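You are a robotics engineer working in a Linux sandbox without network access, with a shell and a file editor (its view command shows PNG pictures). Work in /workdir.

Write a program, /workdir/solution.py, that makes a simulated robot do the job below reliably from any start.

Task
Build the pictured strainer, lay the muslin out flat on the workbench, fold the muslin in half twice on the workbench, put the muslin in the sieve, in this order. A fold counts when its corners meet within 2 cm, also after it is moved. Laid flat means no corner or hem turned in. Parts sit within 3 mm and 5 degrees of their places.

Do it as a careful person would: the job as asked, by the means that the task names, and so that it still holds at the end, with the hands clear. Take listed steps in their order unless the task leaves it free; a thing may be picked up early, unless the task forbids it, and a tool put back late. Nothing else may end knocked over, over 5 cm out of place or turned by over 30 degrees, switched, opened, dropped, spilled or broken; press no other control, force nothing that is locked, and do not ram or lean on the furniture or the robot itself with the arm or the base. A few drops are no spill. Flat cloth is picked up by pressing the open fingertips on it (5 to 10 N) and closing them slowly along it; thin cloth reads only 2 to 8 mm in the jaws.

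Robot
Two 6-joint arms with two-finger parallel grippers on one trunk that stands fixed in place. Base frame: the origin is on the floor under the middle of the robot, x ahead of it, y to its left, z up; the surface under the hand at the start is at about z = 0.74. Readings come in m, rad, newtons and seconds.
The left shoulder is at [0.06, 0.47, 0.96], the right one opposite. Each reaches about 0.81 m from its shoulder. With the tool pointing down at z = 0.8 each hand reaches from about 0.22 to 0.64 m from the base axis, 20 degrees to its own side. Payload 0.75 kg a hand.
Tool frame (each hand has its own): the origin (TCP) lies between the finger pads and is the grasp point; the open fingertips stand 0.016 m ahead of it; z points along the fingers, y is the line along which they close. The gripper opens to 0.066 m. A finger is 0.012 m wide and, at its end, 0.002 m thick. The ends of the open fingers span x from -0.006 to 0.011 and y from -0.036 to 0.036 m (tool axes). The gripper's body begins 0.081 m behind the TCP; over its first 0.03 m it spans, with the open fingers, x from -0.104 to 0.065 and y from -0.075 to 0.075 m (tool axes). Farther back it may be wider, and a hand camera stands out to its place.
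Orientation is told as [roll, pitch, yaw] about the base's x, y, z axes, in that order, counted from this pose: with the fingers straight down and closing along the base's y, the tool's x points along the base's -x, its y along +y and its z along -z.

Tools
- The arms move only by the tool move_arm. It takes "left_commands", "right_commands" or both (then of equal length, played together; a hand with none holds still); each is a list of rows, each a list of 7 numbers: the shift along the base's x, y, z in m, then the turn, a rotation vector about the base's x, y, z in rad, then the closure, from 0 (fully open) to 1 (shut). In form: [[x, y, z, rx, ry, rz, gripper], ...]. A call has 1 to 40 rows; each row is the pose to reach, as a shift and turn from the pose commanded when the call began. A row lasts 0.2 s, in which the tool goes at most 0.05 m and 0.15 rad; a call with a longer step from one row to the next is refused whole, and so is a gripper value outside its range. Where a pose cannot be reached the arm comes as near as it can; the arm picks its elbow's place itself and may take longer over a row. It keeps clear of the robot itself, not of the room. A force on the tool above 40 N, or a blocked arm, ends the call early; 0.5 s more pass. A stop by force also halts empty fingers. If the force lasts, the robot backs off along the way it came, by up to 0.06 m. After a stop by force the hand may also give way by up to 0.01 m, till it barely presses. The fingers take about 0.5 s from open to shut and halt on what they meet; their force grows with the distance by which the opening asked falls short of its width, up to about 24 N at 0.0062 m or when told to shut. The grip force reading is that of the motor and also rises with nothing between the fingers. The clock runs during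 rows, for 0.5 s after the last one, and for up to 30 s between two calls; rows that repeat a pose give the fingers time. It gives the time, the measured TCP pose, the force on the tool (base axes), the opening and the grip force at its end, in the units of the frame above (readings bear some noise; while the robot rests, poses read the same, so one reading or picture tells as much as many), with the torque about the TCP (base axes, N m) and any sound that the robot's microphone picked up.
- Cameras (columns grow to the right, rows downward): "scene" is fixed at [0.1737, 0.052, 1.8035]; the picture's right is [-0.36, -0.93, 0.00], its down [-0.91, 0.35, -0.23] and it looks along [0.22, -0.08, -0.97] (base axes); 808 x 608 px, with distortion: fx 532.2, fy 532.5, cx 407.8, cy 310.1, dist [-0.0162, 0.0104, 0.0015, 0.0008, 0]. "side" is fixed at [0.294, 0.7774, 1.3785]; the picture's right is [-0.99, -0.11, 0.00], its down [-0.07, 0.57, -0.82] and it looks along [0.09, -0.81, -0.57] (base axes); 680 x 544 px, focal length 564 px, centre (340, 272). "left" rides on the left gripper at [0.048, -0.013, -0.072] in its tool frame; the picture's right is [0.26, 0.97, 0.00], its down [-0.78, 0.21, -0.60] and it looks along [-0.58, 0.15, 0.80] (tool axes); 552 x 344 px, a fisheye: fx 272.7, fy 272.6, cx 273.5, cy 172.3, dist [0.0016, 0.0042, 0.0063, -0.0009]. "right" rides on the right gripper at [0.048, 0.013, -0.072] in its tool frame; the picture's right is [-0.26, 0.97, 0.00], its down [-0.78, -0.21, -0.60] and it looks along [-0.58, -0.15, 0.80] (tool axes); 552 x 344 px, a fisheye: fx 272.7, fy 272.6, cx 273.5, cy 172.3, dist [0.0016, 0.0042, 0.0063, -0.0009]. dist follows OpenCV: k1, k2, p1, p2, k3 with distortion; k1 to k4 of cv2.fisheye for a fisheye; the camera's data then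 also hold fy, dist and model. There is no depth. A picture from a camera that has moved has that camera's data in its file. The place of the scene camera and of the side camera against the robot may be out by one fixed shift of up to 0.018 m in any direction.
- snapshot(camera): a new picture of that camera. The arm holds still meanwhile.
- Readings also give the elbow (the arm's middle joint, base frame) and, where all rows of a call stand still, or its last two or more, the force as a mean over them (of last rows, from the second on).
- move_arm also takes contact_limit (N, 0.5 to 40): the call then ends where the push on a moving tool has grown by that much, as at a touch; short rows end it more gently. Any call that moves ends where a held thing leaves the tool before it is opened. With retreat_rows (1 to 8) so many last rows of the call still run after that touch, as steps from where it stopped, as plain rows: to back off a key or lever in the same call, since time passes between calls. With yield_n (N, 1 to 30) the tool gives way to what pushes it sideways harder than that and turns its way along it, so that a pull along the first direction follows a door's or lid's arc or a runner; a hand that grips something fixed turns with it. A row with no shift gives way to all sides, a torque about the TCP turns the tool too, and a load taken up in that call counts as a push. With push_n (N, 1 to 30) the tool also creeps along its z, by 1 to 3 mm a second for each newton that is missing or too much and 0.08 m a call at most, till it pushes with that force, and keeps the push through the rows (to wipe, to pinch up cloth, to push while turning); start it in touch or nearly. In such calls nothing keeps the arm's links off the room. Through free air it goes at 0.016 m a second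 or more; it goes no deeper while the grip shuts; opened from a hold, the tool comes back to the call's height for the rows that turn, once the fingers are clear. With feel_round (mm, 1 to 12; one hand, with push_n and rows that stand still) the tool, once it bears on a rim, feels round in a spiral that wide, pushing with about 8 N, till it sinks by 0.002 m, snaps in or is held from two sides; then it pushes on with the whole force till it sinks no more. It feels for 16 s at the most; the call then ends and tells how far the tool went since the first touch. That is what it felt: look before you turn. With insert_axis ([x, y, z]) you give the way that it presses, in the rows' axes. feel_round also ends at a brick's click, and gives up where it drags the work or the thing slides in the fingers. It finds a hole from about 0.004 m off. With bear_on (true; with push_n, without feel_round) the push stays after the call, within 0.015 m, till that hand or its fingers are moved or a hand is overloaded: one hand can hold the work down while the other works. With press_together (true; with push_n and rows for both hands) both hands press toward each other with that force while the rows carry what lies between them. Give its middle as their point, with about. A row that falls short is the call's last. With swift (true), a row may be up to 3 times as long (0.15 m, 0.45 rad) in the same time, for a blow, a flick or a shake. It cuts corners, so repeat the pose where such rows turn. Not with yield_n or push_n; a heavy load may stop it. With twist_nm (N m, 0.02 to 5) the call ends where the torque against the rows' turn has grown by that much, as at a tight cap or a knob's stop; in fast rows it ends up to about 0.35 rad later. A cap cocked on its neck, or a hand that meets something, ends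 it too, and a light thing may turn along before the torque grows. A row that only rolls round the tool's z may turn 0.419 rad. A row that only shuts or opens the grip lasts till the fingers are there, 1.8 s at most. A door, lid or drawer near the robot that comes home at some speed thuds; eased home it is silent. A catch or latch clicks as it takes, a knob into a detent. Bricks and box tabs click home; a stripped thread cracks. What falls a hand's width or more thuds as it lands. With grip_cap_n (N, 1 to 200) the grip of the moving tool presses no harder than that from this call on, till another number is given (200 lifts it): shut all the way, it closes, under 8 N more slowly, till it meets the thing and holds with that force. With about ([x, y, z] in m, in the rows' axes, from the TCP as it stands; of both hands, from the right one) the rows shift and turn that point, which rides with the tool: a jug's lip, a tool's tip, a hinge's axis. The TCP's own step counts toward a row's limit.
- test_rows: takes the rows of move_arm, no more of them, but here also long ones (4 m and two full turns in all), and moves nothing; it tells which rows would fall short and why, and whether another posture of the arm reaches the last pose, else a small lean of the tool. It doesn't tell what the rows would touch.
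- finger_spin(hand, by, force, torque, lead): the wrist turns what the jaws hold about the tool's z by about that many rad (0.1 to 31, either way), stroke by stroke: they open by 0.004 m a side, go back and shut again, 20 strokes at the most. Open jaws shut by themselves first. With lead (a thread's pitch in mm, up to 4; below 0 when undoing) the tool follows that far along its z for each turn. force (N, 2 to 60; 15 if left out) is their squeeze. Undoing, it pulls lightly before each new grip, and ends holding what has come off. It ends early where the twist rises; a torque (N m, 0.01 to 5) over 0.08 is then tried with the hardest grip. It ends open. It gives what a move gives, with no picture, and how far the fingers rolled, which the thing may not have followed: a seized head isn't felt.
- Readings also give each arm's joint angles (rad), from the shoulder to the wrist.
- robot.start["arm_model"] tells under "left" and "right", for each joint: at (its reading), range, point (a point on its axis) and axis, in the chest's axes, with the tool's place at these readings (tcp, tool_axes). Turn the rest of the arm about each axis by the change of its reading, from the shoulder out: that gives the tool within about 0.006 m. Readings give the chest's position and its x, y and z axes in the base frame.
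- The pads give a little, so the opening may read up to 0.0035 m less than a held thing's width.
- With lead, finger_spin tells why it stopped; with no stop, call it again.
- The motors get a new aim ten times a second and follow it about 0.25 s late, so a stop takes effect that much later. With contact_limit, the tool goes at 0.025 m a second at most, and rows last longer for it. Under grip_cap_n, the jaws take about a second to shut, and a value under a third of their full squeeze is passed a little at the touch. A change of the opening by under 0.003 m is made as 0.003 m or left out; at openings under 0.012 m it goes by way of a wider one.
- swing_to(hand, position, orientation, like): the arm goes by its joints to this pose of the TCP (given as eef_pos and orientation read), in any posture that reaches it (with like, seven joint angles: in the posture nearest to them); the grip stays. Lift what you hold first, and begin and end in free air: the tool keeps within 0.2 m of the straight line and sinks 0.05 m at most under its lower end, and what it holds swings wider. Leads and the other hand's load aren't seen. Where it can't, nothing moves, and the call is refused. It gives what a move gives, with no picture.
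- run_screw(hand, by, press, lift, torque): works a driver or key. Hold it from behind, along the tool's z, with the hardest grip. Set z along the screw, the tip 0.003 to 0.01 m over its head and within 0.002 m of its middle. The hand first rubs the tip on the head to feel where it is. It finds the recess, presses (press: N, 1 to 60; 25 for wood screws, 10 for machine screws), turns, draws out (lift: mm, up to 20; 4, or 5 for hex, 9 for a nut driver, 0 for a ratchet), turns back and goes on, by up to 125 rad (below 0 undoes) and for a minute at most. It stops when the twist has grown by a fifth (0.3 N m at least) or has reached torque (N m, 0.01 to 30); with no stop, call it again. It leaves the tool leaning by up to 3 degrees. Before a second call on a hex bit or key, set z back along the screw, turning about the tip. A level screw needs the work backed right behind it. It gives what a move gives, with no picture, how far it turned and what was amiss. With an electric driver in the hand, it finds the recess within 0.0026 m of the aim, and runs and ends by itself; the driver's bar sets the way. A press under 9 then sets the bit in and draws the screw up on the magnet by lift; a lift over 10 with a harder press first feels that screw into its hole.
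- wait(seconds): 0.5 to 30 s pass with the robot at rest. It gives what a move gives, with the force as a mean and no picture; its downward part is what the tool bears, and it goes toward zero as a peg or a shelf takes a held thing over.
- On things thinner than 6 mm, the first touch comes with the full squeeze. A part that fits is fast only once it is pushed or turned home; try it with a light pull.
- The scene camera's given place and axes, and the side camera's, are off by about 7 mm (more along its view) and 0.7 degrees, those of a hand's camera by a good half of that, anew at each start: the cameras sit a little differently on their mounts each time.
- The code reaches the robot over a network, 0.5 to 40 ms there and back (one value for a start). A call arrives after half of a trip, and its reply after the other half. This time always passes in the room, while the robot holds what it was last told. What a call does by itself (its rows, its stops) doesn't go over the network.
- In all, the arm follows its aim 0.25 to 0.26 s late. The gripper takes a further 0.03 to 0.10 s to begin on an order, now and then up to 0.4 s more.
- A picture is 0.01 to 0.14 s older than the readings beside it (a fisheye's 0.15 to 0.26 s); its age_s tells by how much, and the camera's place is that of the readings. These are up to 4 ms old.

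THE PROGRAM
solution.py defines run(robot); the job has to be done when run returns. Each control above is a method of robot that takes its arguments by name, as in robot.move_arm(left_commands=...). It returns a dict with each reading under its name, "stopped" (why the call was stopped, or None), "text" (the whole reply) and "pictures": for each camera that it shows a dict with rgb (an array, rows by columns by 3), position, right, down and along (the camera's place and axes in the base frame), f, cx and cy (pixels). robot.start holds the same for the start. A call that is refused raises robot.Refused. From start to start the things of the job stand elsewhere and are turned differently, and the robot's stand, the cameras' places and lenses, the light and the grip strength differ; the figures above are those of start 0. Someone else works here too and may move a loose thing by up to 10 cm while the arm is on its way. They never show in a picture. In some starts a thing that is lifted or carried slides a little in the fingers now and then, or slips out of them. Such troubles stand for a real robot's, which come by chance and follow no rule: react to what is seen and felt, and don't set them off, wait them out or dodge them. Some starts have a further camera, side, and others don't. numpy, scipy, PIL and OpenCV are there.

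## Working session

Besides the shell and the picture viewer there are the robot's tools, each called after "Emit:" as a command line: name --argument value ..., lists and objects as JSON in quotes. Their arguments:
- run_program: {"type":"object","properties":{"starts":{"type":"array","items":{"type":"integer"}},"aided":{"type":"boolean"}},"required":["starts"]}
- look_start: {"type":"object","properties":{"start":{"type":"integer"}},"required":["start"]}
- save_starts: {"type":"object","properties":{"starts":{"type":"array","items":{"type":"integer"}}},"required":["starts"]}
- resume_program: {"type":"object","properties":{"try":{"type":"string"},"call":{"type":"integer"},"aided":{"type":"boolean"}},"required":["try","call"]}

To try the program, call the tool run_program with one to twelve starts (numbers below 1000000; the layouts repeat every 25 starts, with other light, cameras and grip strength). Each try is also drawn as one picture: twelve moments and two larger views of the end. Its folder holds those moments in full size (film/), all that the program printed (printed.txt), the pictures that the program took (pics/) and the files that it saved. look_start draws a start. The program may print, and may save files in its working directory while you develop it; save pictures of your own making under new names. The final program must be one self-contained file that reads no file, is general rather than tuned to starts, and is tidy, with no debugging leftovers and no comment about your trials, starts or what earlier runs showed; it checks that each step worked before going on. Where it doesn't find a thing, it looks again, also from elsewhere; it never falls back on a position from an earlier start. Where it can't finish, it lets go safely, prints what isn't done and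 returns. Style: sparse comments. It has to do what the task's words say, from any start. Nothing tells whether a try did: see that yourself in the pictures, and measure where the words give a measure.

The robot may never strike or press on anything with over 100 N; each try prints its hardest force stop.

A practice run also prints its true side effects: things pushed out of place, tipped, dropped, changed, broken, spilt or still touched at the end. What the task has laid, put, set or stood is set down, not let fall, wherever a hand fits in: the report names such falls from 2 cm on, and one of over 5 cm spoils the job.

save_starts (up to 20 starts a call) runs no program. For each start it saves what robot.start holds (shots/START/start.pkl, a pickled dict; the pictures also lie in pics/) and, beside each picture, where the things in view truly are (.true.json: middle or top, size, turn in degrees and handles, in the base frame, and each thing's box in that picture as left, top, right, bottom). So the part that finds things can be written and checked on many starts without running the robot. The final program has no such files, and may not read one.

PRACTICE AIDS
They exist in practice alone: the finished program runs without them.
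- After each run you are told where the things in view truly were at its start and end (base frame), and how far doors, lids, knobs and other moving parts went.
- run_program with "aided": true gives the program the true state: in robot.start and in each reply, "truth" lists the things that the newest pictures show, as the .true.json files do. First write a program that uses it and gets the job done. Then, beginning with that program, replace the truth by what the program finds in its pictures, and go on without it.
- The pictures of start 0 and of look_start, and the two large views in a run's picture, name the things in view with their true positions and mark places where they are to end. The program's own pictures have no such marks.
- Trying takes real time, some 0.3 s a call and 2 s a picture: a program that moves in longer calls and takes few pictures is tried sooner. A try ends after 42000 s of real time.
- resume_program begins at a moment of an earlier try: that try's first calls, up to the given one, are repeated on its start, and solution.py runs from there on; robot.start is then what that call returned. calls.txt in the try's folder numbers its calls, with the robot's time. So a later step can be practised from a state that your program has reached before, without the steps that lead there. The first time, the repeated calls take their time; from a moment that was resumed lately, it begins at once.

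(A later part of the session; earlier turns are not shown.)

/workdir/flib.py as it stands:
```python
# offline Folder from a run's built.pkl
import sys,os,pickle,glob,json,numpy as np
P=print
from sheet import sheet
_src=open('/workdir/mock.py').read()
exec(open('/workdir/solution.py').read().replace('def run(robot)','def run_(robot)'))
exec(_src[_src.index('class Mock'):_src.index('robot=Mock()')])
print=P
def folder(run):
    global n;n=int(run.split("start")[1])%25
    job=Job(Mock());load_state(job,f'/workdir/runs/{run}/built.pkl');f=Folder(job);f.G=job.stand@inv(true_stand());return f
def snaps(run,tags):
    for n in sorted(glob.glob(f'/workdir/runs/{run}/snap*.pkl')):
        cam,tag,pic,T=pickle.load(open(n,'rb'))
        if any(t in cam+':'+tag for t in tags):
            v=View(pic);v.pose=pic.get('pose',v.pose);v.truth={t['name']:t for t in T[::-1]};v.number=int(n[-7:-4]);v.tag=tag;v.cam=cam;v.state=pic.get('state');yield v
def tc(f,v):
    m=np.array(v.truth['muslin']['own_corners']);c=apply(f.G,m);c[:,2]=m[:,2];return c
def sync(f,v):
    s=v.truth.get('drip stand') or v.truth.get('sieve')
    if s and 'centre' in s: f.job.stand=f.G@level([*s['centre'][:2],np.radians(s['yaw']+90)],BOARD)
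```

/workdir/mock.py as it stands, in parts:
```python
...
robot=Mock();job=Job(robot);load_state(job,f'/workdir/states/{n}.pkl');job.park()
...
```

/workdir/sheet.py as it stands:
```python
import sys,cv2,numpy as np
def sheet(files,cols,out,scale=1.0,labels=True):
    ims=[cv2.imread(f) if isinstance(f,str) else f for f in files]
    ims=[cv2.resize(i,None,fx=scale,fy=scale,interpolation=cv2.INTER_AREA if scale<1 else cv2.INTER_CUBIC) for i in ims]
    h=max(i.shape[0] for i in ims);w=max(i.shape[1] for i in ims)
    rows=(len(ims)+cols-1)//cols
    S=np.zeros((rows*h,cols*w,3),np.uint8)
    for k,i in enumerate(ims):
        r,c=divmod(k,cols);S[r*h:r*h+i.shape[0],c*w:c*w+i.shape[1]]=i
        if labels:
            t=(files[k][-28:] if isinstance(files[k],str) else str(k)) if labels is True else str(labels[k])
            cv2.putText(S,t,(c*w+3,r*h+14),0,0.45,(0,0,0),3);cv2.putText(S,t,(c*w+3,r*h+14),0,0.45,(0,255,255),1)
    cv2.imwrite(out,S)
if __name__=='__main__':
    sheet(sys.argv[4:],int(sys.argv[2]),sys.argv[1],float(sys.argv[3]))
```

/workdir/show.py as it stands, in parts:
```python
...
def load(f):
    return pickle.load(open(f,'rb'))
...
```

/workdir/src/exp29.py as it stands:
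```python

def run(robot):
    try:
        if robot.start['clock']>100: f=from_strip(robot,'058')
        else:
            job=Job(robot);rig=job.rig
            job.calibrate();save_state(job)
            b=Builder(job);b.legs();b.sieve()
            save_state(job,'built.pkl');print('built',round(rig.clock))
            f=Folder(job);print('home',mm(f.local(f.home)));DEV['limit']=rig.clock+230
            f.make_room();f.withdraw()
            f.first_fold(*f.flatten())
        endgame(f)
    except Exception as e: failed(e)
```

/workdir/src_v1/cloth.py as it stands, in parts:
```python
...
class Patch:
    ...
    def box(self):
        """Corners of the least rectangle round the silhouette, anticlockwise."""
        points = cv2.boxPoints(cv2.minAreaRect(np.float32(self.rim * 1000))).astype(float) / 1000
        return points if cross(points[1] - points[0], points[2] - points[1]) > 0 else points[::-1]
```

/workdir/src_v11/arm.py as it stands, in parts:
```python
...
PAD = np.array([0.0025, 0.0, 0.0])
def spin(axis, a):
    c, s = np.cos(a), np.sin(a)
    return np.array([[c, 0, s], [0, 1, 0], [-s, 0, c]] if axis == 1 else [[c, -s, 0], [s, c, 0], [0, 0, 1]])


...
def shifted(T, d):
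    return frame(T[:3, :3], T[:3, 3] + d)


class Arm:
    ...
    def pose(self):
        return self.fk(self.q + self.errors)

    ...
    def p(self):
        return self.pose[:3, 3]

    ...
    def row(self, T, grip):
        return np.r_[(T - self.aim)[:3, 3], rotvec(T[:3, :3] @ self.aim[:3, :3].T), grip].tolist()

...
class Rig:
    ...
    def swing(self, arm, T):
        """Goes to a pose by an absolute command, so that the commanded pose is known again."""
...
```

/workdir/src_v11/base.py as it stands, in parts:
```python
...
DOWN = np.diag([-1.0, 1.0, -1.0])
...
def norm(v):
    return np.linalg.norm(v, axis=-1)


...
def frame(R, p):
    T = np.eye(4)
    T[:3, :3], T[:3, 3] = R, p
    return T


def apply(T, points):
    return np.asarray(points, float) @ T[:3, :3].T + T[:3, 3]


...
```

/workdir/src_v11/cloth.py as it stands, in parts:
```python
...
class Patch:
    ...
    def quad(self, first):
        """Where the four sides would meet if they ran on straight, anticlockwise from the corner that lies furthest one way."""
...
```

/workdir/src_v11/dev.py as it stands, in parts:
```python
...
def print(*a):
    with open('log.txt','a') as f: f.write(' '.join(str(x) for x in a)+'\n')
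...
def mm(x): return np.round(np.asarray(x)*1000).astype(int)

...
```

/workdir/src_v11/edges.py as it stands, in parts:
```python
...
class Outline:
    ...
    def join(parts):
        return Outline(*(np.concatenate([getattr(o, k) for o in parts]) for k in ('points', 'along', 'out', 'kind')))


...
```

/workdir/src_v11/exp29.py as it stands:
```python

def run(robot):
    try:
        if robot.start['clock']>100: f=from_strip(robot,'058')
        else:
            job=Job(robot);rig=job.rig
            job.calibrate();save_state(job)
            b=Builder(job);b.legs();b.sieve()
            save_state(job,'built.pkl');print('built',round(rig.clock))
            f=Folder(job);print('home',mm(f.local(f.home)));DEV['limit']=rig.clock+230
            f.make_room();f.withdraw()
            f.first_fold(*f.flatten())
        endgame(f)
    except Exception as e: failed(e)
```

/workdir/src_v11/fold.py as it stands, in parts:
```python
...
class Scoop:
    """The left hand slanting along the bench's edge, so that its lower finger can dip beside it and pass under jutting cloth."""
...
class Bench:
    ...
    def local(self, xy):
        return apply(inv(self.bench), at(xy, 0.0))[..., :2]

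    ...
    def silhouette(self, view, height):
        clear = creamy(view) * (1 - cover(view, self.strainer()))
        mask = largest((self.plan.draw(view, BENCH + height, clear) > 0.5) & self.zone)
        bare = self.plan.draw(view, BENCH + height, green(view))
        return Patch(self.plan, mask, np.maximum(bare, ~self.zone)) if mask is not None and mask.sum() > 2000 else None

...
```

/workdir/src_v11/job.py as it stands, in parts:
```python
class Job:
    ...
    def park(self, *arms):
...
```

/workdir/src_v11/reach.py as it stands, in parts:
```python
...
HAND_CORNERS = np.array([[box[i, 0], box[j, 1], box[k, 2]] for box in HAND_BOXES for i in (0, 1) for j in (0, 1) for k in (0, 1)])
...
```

View /workdir/v/a.png

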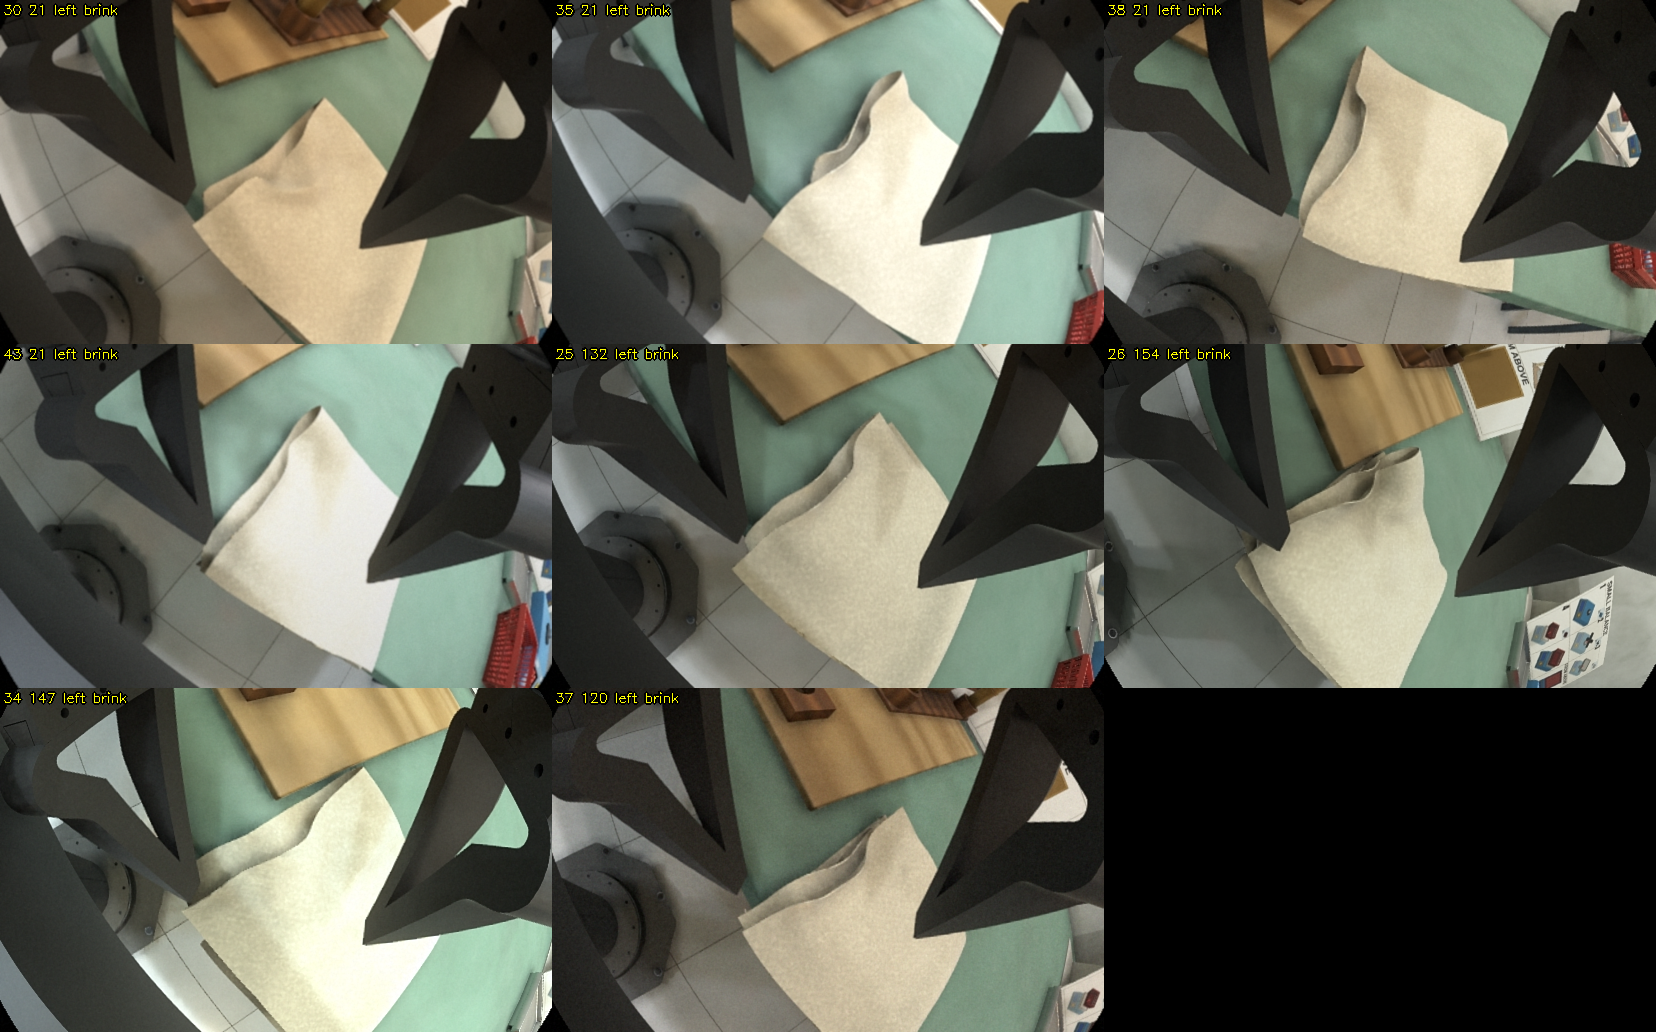

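```bash
cd /workdir && cat > src/exp30.py <<'EOF'

def run(robot):
    job=Job(robot);rig=job.rig;arm=rig.left;job.park();out=[]
    rig.swing(arm,frame(spin(2,-.3)@DOWN,[.34,.1,.95]))
    for y in (-.18,-.06,.05):
      for slant in (.5,.65,.8,.95):
        for roll in (0,.15,.3,.45):
          for swerve in (0,-.15,-.3,-.5):
            s=Scoop(arm,np.array([.25,y]),np.array([1,0]),slant,roll,swerve)
            for h in (-.022,.02):
                xs=np.linspace(.326,.17,40);poses=[s.pose(np.array([x,y]),h) for x in xs]
                rows=[arm.row(shifted(T,-T[:3,:3]@PAD),0.0) for T in poses]
                t=robot.test_rows(left_commands=rows)['text'];out.append((y,slant,roll,swerve,h,poses,t))
    pickle.dump(out,open('probe.pkl','wb'))
EOF
./mk.sh src/dev.py src/exp30.py
cat > t55.py <<'EOF'
from flib import *
import re
for r,b in (('059_start30','058_start30'),('060_start35','058_start35'),('061_start38','058_start38'),('062_start43','058_start43'),('063_start25',0),('063_start26',0),('063_start34',0),('063_start37',0)):
    f=folder(b or r)
    for v in snaps(r,['scene:fold2']):
        sync(f,v);p=f.silhouette(v,.005);box=p.quad(f.leftward-f.ahead);c=tc(f,v);c=c[np.argsort(c[:,2])]
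        P(r,*mm(f.local(c[:,:2])-f.local(box[0])),mm(norm(np.roll(box,-1,0)-box)))
EOF
python3 t55.py
```

```text
059_start30 [  9 -17] [  6 -14] [ 7 -5] [18 -5] [144 143 143 139]
060_start35 [ 3 -1] [3 1] [15 -5] [-1  3] [136 142 139 139]
061_start38 [ 10 -12] [14 -5] [ 6 -5] [ 4 -6] [142 139 140 143]
062_start43 [ 3 -7] [ 5 -4] [ 6 -6] [ 4 -7] [146 140 138 139]
063_start25 [ 12 -10] [11 -4] [ 18 -11] [ 4 -4] [142 140 140 146]
063_start26 [20  2] [  7 -11] [21 -7] [17 -6] [144 144 138 133]
063_start34 [ 3 -9] [ 8 -6] [10 10] [22 15] [127 142 144 142]
063_start37 [ 6 -8] [11 -1] [ 5 -2] [ 3 -8] [143 142 136 138]
```

Emit:
run_program --starts '[13]' --aided true

```text
start 13: the program ran to its end; ended at 9 s after 387 calls; force stops 0; side effects: none; picture: runs/064_start13/film.png
truly, at the start (base frame, m): bamboo leg middle [0.297, 0.266, 0.81], turned 96.0 degrees; bamboo leg middle [0.303, 0.206, 0.81], turned 96.0 degrees; bamboo leg middle [0.31, 0.147, 0.81], turned 96.0 degrees; bamboo leg middle [0.317, 0.087, 0.81], turned 96.0 degrees; sieve middle [0.535, 0.38, 0.772], turned 8.0 degrees; muslin middle [0.517, -0.193, 0.76], its own corners [[0.613, -0.18, 0.748], [0.549, -0.131, 0.741], [0.449, -0.156, 0.741], [0.525, -0.291, 0.741]], 21% lying open; workbench top [0.611, -0.116, 0.74], turned 96.0 degrees; sieve top [0.535, 0.38, 0.772], turned -172.0 degrees; drip stand middle [0.472, 0.135, 0.771], turned -84.0 degrees; parts board middle [0.424, 0.25, 0.75], turned -84.0 degrees
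truly, at the end (base frame, m): bamboo leg middle [0.297, 0.266, 0.81], turned 96.0 degrees; bamboo leg middle [0.303, 0.206, 0.81], turned 96.0 degrees; bamboo leg middle [0.31, 0.147, 0.81], turned 96.0 degrees; bamboo leg middle [0.317, 0.087, 0.81], turned 96.0 degrees; sieve middle [0.535, 0.38, 0.772], turned 8.0 degrees; muslin middle [0.517, -0.193, 0.76], its own corners [[0.613, -0.18, 0.748], [0.549, -0.131, 0.741], [0.449, -0.156, 0.741], [0.525, -0.291, 0.741]], 21% lying open; workbench top [0.611, -0.116, 0.74], turned 96.0 degrees; sieve top [0.535, 0.38, 0.772], turned -172.0 degrees; drip stand middle [0.472, 0.135, 0.771], turned -84.0 degrees; parts board middle [0.424, 0.25, 0.75], turned -84.0 degrees; basket middle [0.435, -0.508, 0.765], turned -84.0 degrees
```

```bash
cd /workdir && cat > t56.py <<'EOF'
from flib import *
import re,collections
D=pickle.load(open('/workdir/runs/064_start13/probe.pkl','rb'));tab={};why=collections.Counter()
for y,s,r,sw,h,poses,t in D:
    m=re.search(r'\(row (\d+): ([^;]*); short by ([\d.]+)',t)
    k=int(m[1]) if m else 41;why[m[2] if m else 0]+=1
    tab[y,s,r,sw,h]=(326-4*(k-1)+(float(m[3])*1000 if m else 0),m[2][:12] if m else '')
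P(why)
for y in (-.18,-.06,.05):
  P('y',y)
  for s in (.5,.65,.8,.95):
    P(s,' | '.join(' '.join('%d/%d'%(tab[y,s,r,sw,-.022][0],tab[y,s,r,sw,.02][0])+('' if 'the arm woul' in tab[y,s,r,sw,-.022][1] else '*') for sw in (0,-.15,-.3,-.5)) for r in (0,.15,.3,.45)))
EOF
python3 t56.py
```

```text
Counter({"the arm would meet the robot's body": 289, 'joint 2 at its end (1 is at the shoulder)': 59, "the arm can't take that pose from this posture": 22, 'joint 4 at its end (1 is at the shoulder)': 14})
y -0.18
0.5 384/378* 390/383* 395/388* 406/400* | 376/362* 383/374* 393/386* 409/401* | 352/339* 360/345* 377/360* 399/391* | 332/240* 339/227* 351/334* 381/363*
0.65 343/330* 346/333* 353/340* 368/359* | 338/227* 343/213* 352/339* 370/362* | 235/235 332/219* 344/209* 367/355* | 242/242 226/226 332/211* 358/337*
0.8 249/221 245/208 240/199 342/200* | 237/228 234/213 229/203 345/189* | 235/236 221/218 216/207 345/194* | 240/242 224/225 206/210 342/198*
0.95 254/225 247/211 239/198 331/197* | 244/228 237/213 230/203 334/187* | 334/236* 225/217 218/207 333/192* | 231/342 215/224 207/210 334/196*
y -0.06
0.5 240/218 241/209 241/201 238/205 | 231/229 222/217 224/209 224/197 | 240/237 227/225 212/213 204/203 | 246/244 233/232 219/219 205/205
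0.65 245/223 244/210 241/201 235/201 | 233/233 230/217 228/208 224/195 | 241/241 226/226 211/212 208/200 | 339/248* 233/233 216/216 195/204
0.8 344/226* 247/211 242/201 232/197 | 350/332* 236/217 231/207 223/192 | 243/339 224/224 217/211 211/198 | 248/248 231/232 213/214 197/201
0.95 375/360* 250/216 242/202 230/196 | 277/236* 240/217 233/206 220/191 | 309/249* 227/224 221/210 210/196 | 331/313* 222/231 209/213 198/200
y 0.05
0.5 239/223 241/213 242/204 240/202 | 238/234 223/221 224/213 224/201 | 246/244 234/232 219/218 205/207 | 251/330 240/240 227/226 209/210
0.65 340/230* 245/214 243/205 237/199 | 347/241* 230/224 230/212 226/199 | 353/340* 234/234 217/217 209/205 | 273/256* 241/241 225/225 202/208
0.8 368/353* 249/218 245/205 236/196 | 369/354* 237/224 234/211 226/197 | 330/354* 234/235 220/216 213/203 | 331/326* 240/242 222/223 200/206
0.95 391/370* 254/222 247/207 235/194 | 333/372* 243/226 237/211 226/196 | 333/330* 232/235 224/216 214/201 | 332/331* 233/242 213/222 202/205
```

```bash
cd /workdir && cat > t57.py <<'EOF'
from flib import *
import re,collections
from scipy.optimize import least_squares
D=pickle.load(open('/workdir/runs/064_start13/probe.pkl','rb'));L=[];K=[]
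for y,s,r,sw,h,poses,t in D:
    m=re.search(r'\(row (\d+): ([^;]*); short by ([\d.]+)',t)
    if m and 'body' in m[2] and int(m[1])>8: L.append(shifted(poses[int(m[1])-1],[float(m[3]),0,0]));K.append((y,s,r,sw,h))
L=np.array(L);P(len(L))
room=[]
for T in L:
    b=apply(T,HAND_CORNERS[16:]);x=np.where(b[:,2]<.89,b[:,0],1);room.append((x.min(),np.argmin(x)//8))
room=np.array(room)
for k in range(4):
    v=room[room[:,1]==k,0];P(k,len(v),mm(np.percentile(v,[0,10,50,90,100])) if len(v) else '')
def res(p):
    B=p.reshape(-1,4);return np.min([L[:,0,:3]@b[:3]+L[:,0,3]-b[3] for b in B],0)
for init in ([.06,0,-.07,.15,.03,.07,-.1,.15],[.06,0,-.07,.15,.03,.07,-.1,.15,.03,-.07,-.1,.15],[.06,0,-.07,.15,.03,.07,-.1,.15,.03,-.07,-.1,.15,0,0,-.2,.19]):
    s=least_squares(res,init,loss='soft_l1',f_scale=.002);P(mm(s.x.reshape(-1,4)).tolist(),mm(np.percentile(res(s.x),[0,5,25,50,75,95,100])))
f=folder('063_start37')
for s in (.65,.8,.95):
    P(s,' | '.join(' '.join('%d/%d'%tuple(mm([(c:=Scoop(f.left,np.array([.25,-.06]),np.array([1,0]),s,r,sw)).out,c.dip])) for sw in (0,-.15,-.3,-.5)) for r in (0,.15,.3,.45)))
EOF
python3 t57.py
```

```text
289
0 83 [149 155 158 162 164]
1 190 [134 137 154 170 175]
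2 0 
3 16 [134 137 147 158 161]
[[9, 31, -73, 206], [5, 65, -94, 191]] [-12 -10  -3   0   4  24  31]
[[9, 31, -73, 206], [5, 65, -94, 191], [30, -70, -100, 150]] [-12 -10  -3   0   4  24  31]
[[24, 33, -73, 192], [-1, 60, -89, 200], [30, -70, -100, 150], [-13, -8, -296, 197]] [-16 -11  -3   0   4  23  31]
0.65 13/21 17/21 22/21 27/21 | 11/20 15/20 19/20 27/20 | 8/19 13/19 18/19 25/19 | 6/17 10/17 16/17 23/17
0.8 14/27 21/27 30/27 40/27 | 12/27 19/27 25/27 37/27 | 9/26 17/26 24/26 33/26 | 6/24 14/24 23/24 34/24
0.95 13/24 21/24 30/24 42/24 | 12/24 19/24 26/24 38/24 | 9/23 18/23 27/23 38/23 | 7/23 15/23 24/23 36/23
```

```bash
cd /workdir && cat st.py | head -30; ./mk.sh src/dev.py src/exp29.py; python3 st.py 7 0.55 063_start31:87,98,100,111,113 063_start26:97,98,99,118,119 063_start41:75,91,99,101,108 063_start46:100,117,125,127,134,136 063_start40:98,99,101 063_start25:92,93 063_start37:86,87
```

```text
# st.py cols scale RUN:n,n,.. ... : bench-frame plan views of scene snaps with true corners
from flib import *
ims=[];lab=[]
for arg in sys.argv[3:]:
    run,ns=arg.split(':');f=folder(run)
    tags=[t for t in ns.split(',') if not t.isdigit()];nums=[int(t) for t in ns.split(',') if t.isdigit()]
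    for v in snaps(run,['scene:']):
        if v.number not in nums and v.tag not in tags: continue
        u,w=np.mgrid[.16:-.28:-.001,-.08:-.56:-.001];im=sample(v.rgb,v.project(at(f.world(np.stack([u,w],-1)),BENCH+.003)))[...,::-1].copy()
        g=im.astype(float);im=np.uint8(np.clip(g+2.0*(g-cv2.GaussianBlur(g,(0,0),6)),0,255)*.9)
        if 'muslin' in v.truth:
            for c in tc(f,v):
                a,b=f.local(c[:2]);cv2.circle(im,(int((-.08-b)*1000),int((.16-a)*1000)),3,(0,0,255),-1)
        ims.append(im);lab.append(f'{run[9:]} {v.number} {v.tag}')
sheet(ims,int(sys.argv[1]),'/workdir/v/a.png',float(sys.argv[2]),lab)
```

View /workdir/v/a.png

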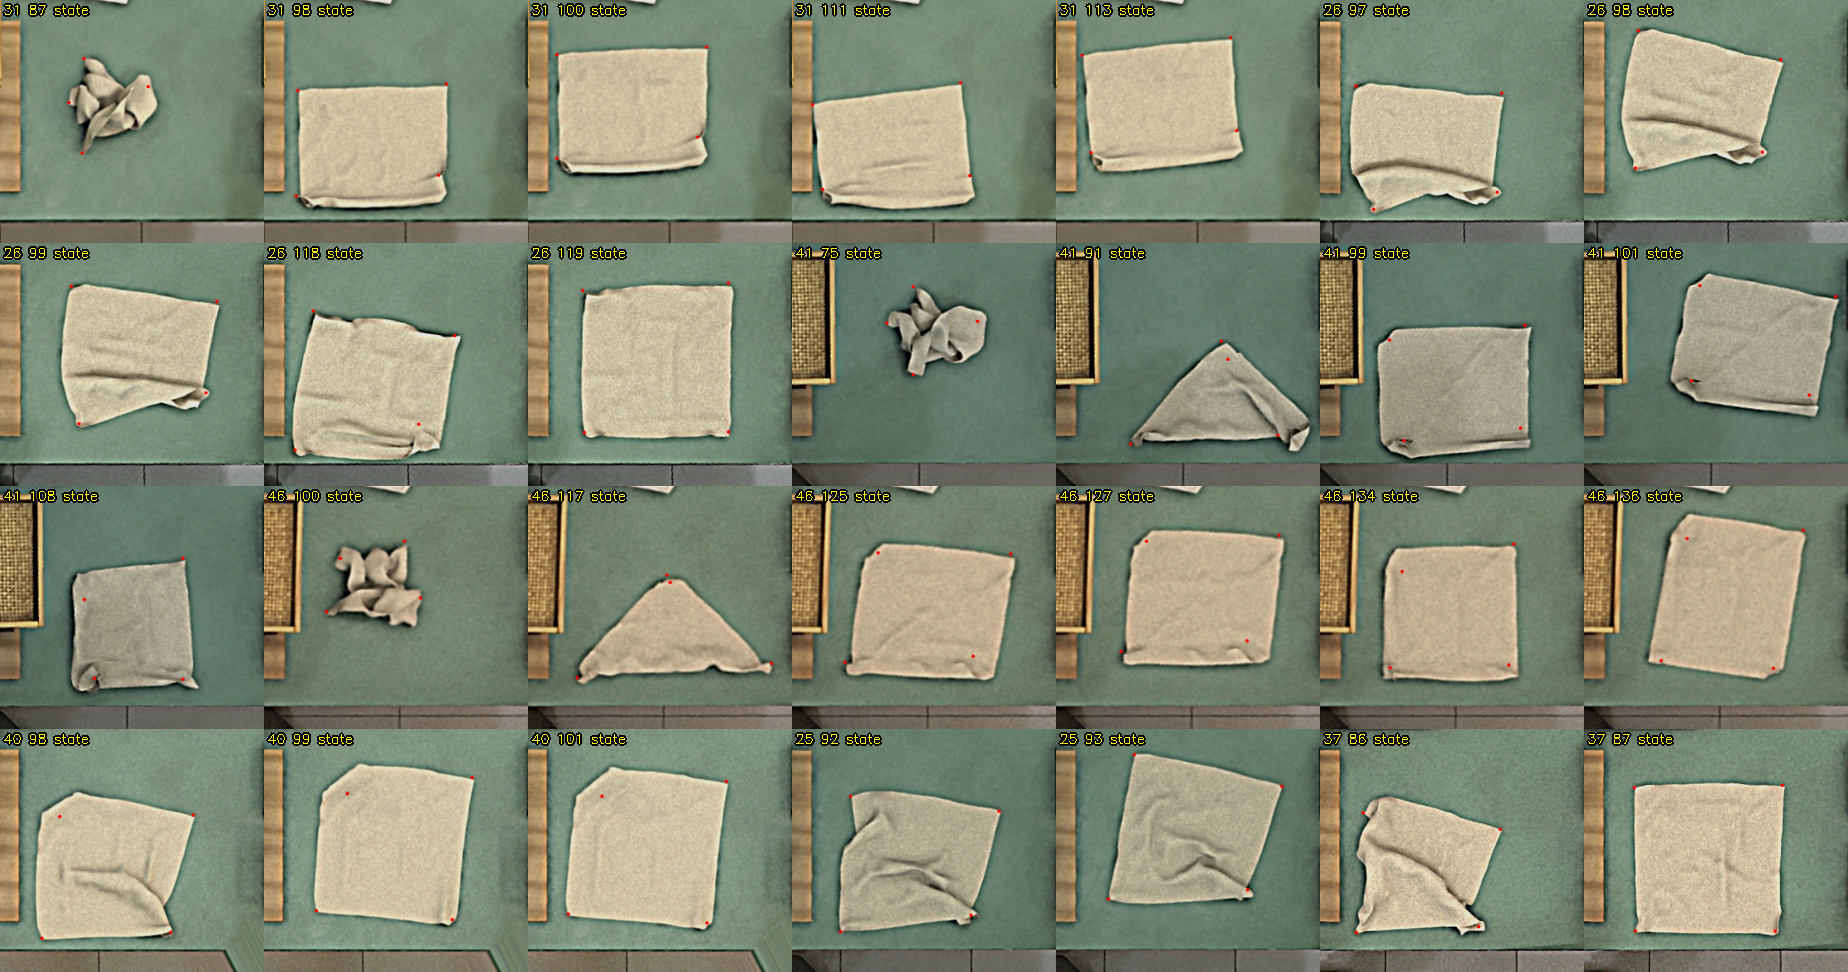

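```bash
cd /workdir && ls runs/063_start31/film | tr '\n' ' '; python3 - <<'EOF'
import glob,cv2,re
from sheet import sheet
ims=[];lab=[]
for s in (31,41,46,26,25,40):
    fs=sorted(glob.glob(f'/workdir/runs/063_start{s}/film/*'))
    for n in fs[7:11]:
        im=cv2.imread(n);ims.append(im);lab.append(f'{s} {n.split("/")[-1]}')
print(ims[0].shape)
sheet([cv2.resize(i,(480,360)) for i in ims],6,'/workdir/v/a.png',.66,lab)
EOF
```

```text
00_0s.png 01_41s.png 02_79s.png 03_136s.png 04_199s.png 05_235s.png 06_269s.png 07_354s.png 08_374s.png 09_438s.png 10_458s.png 11_499s.png (400, 640, 3)
```

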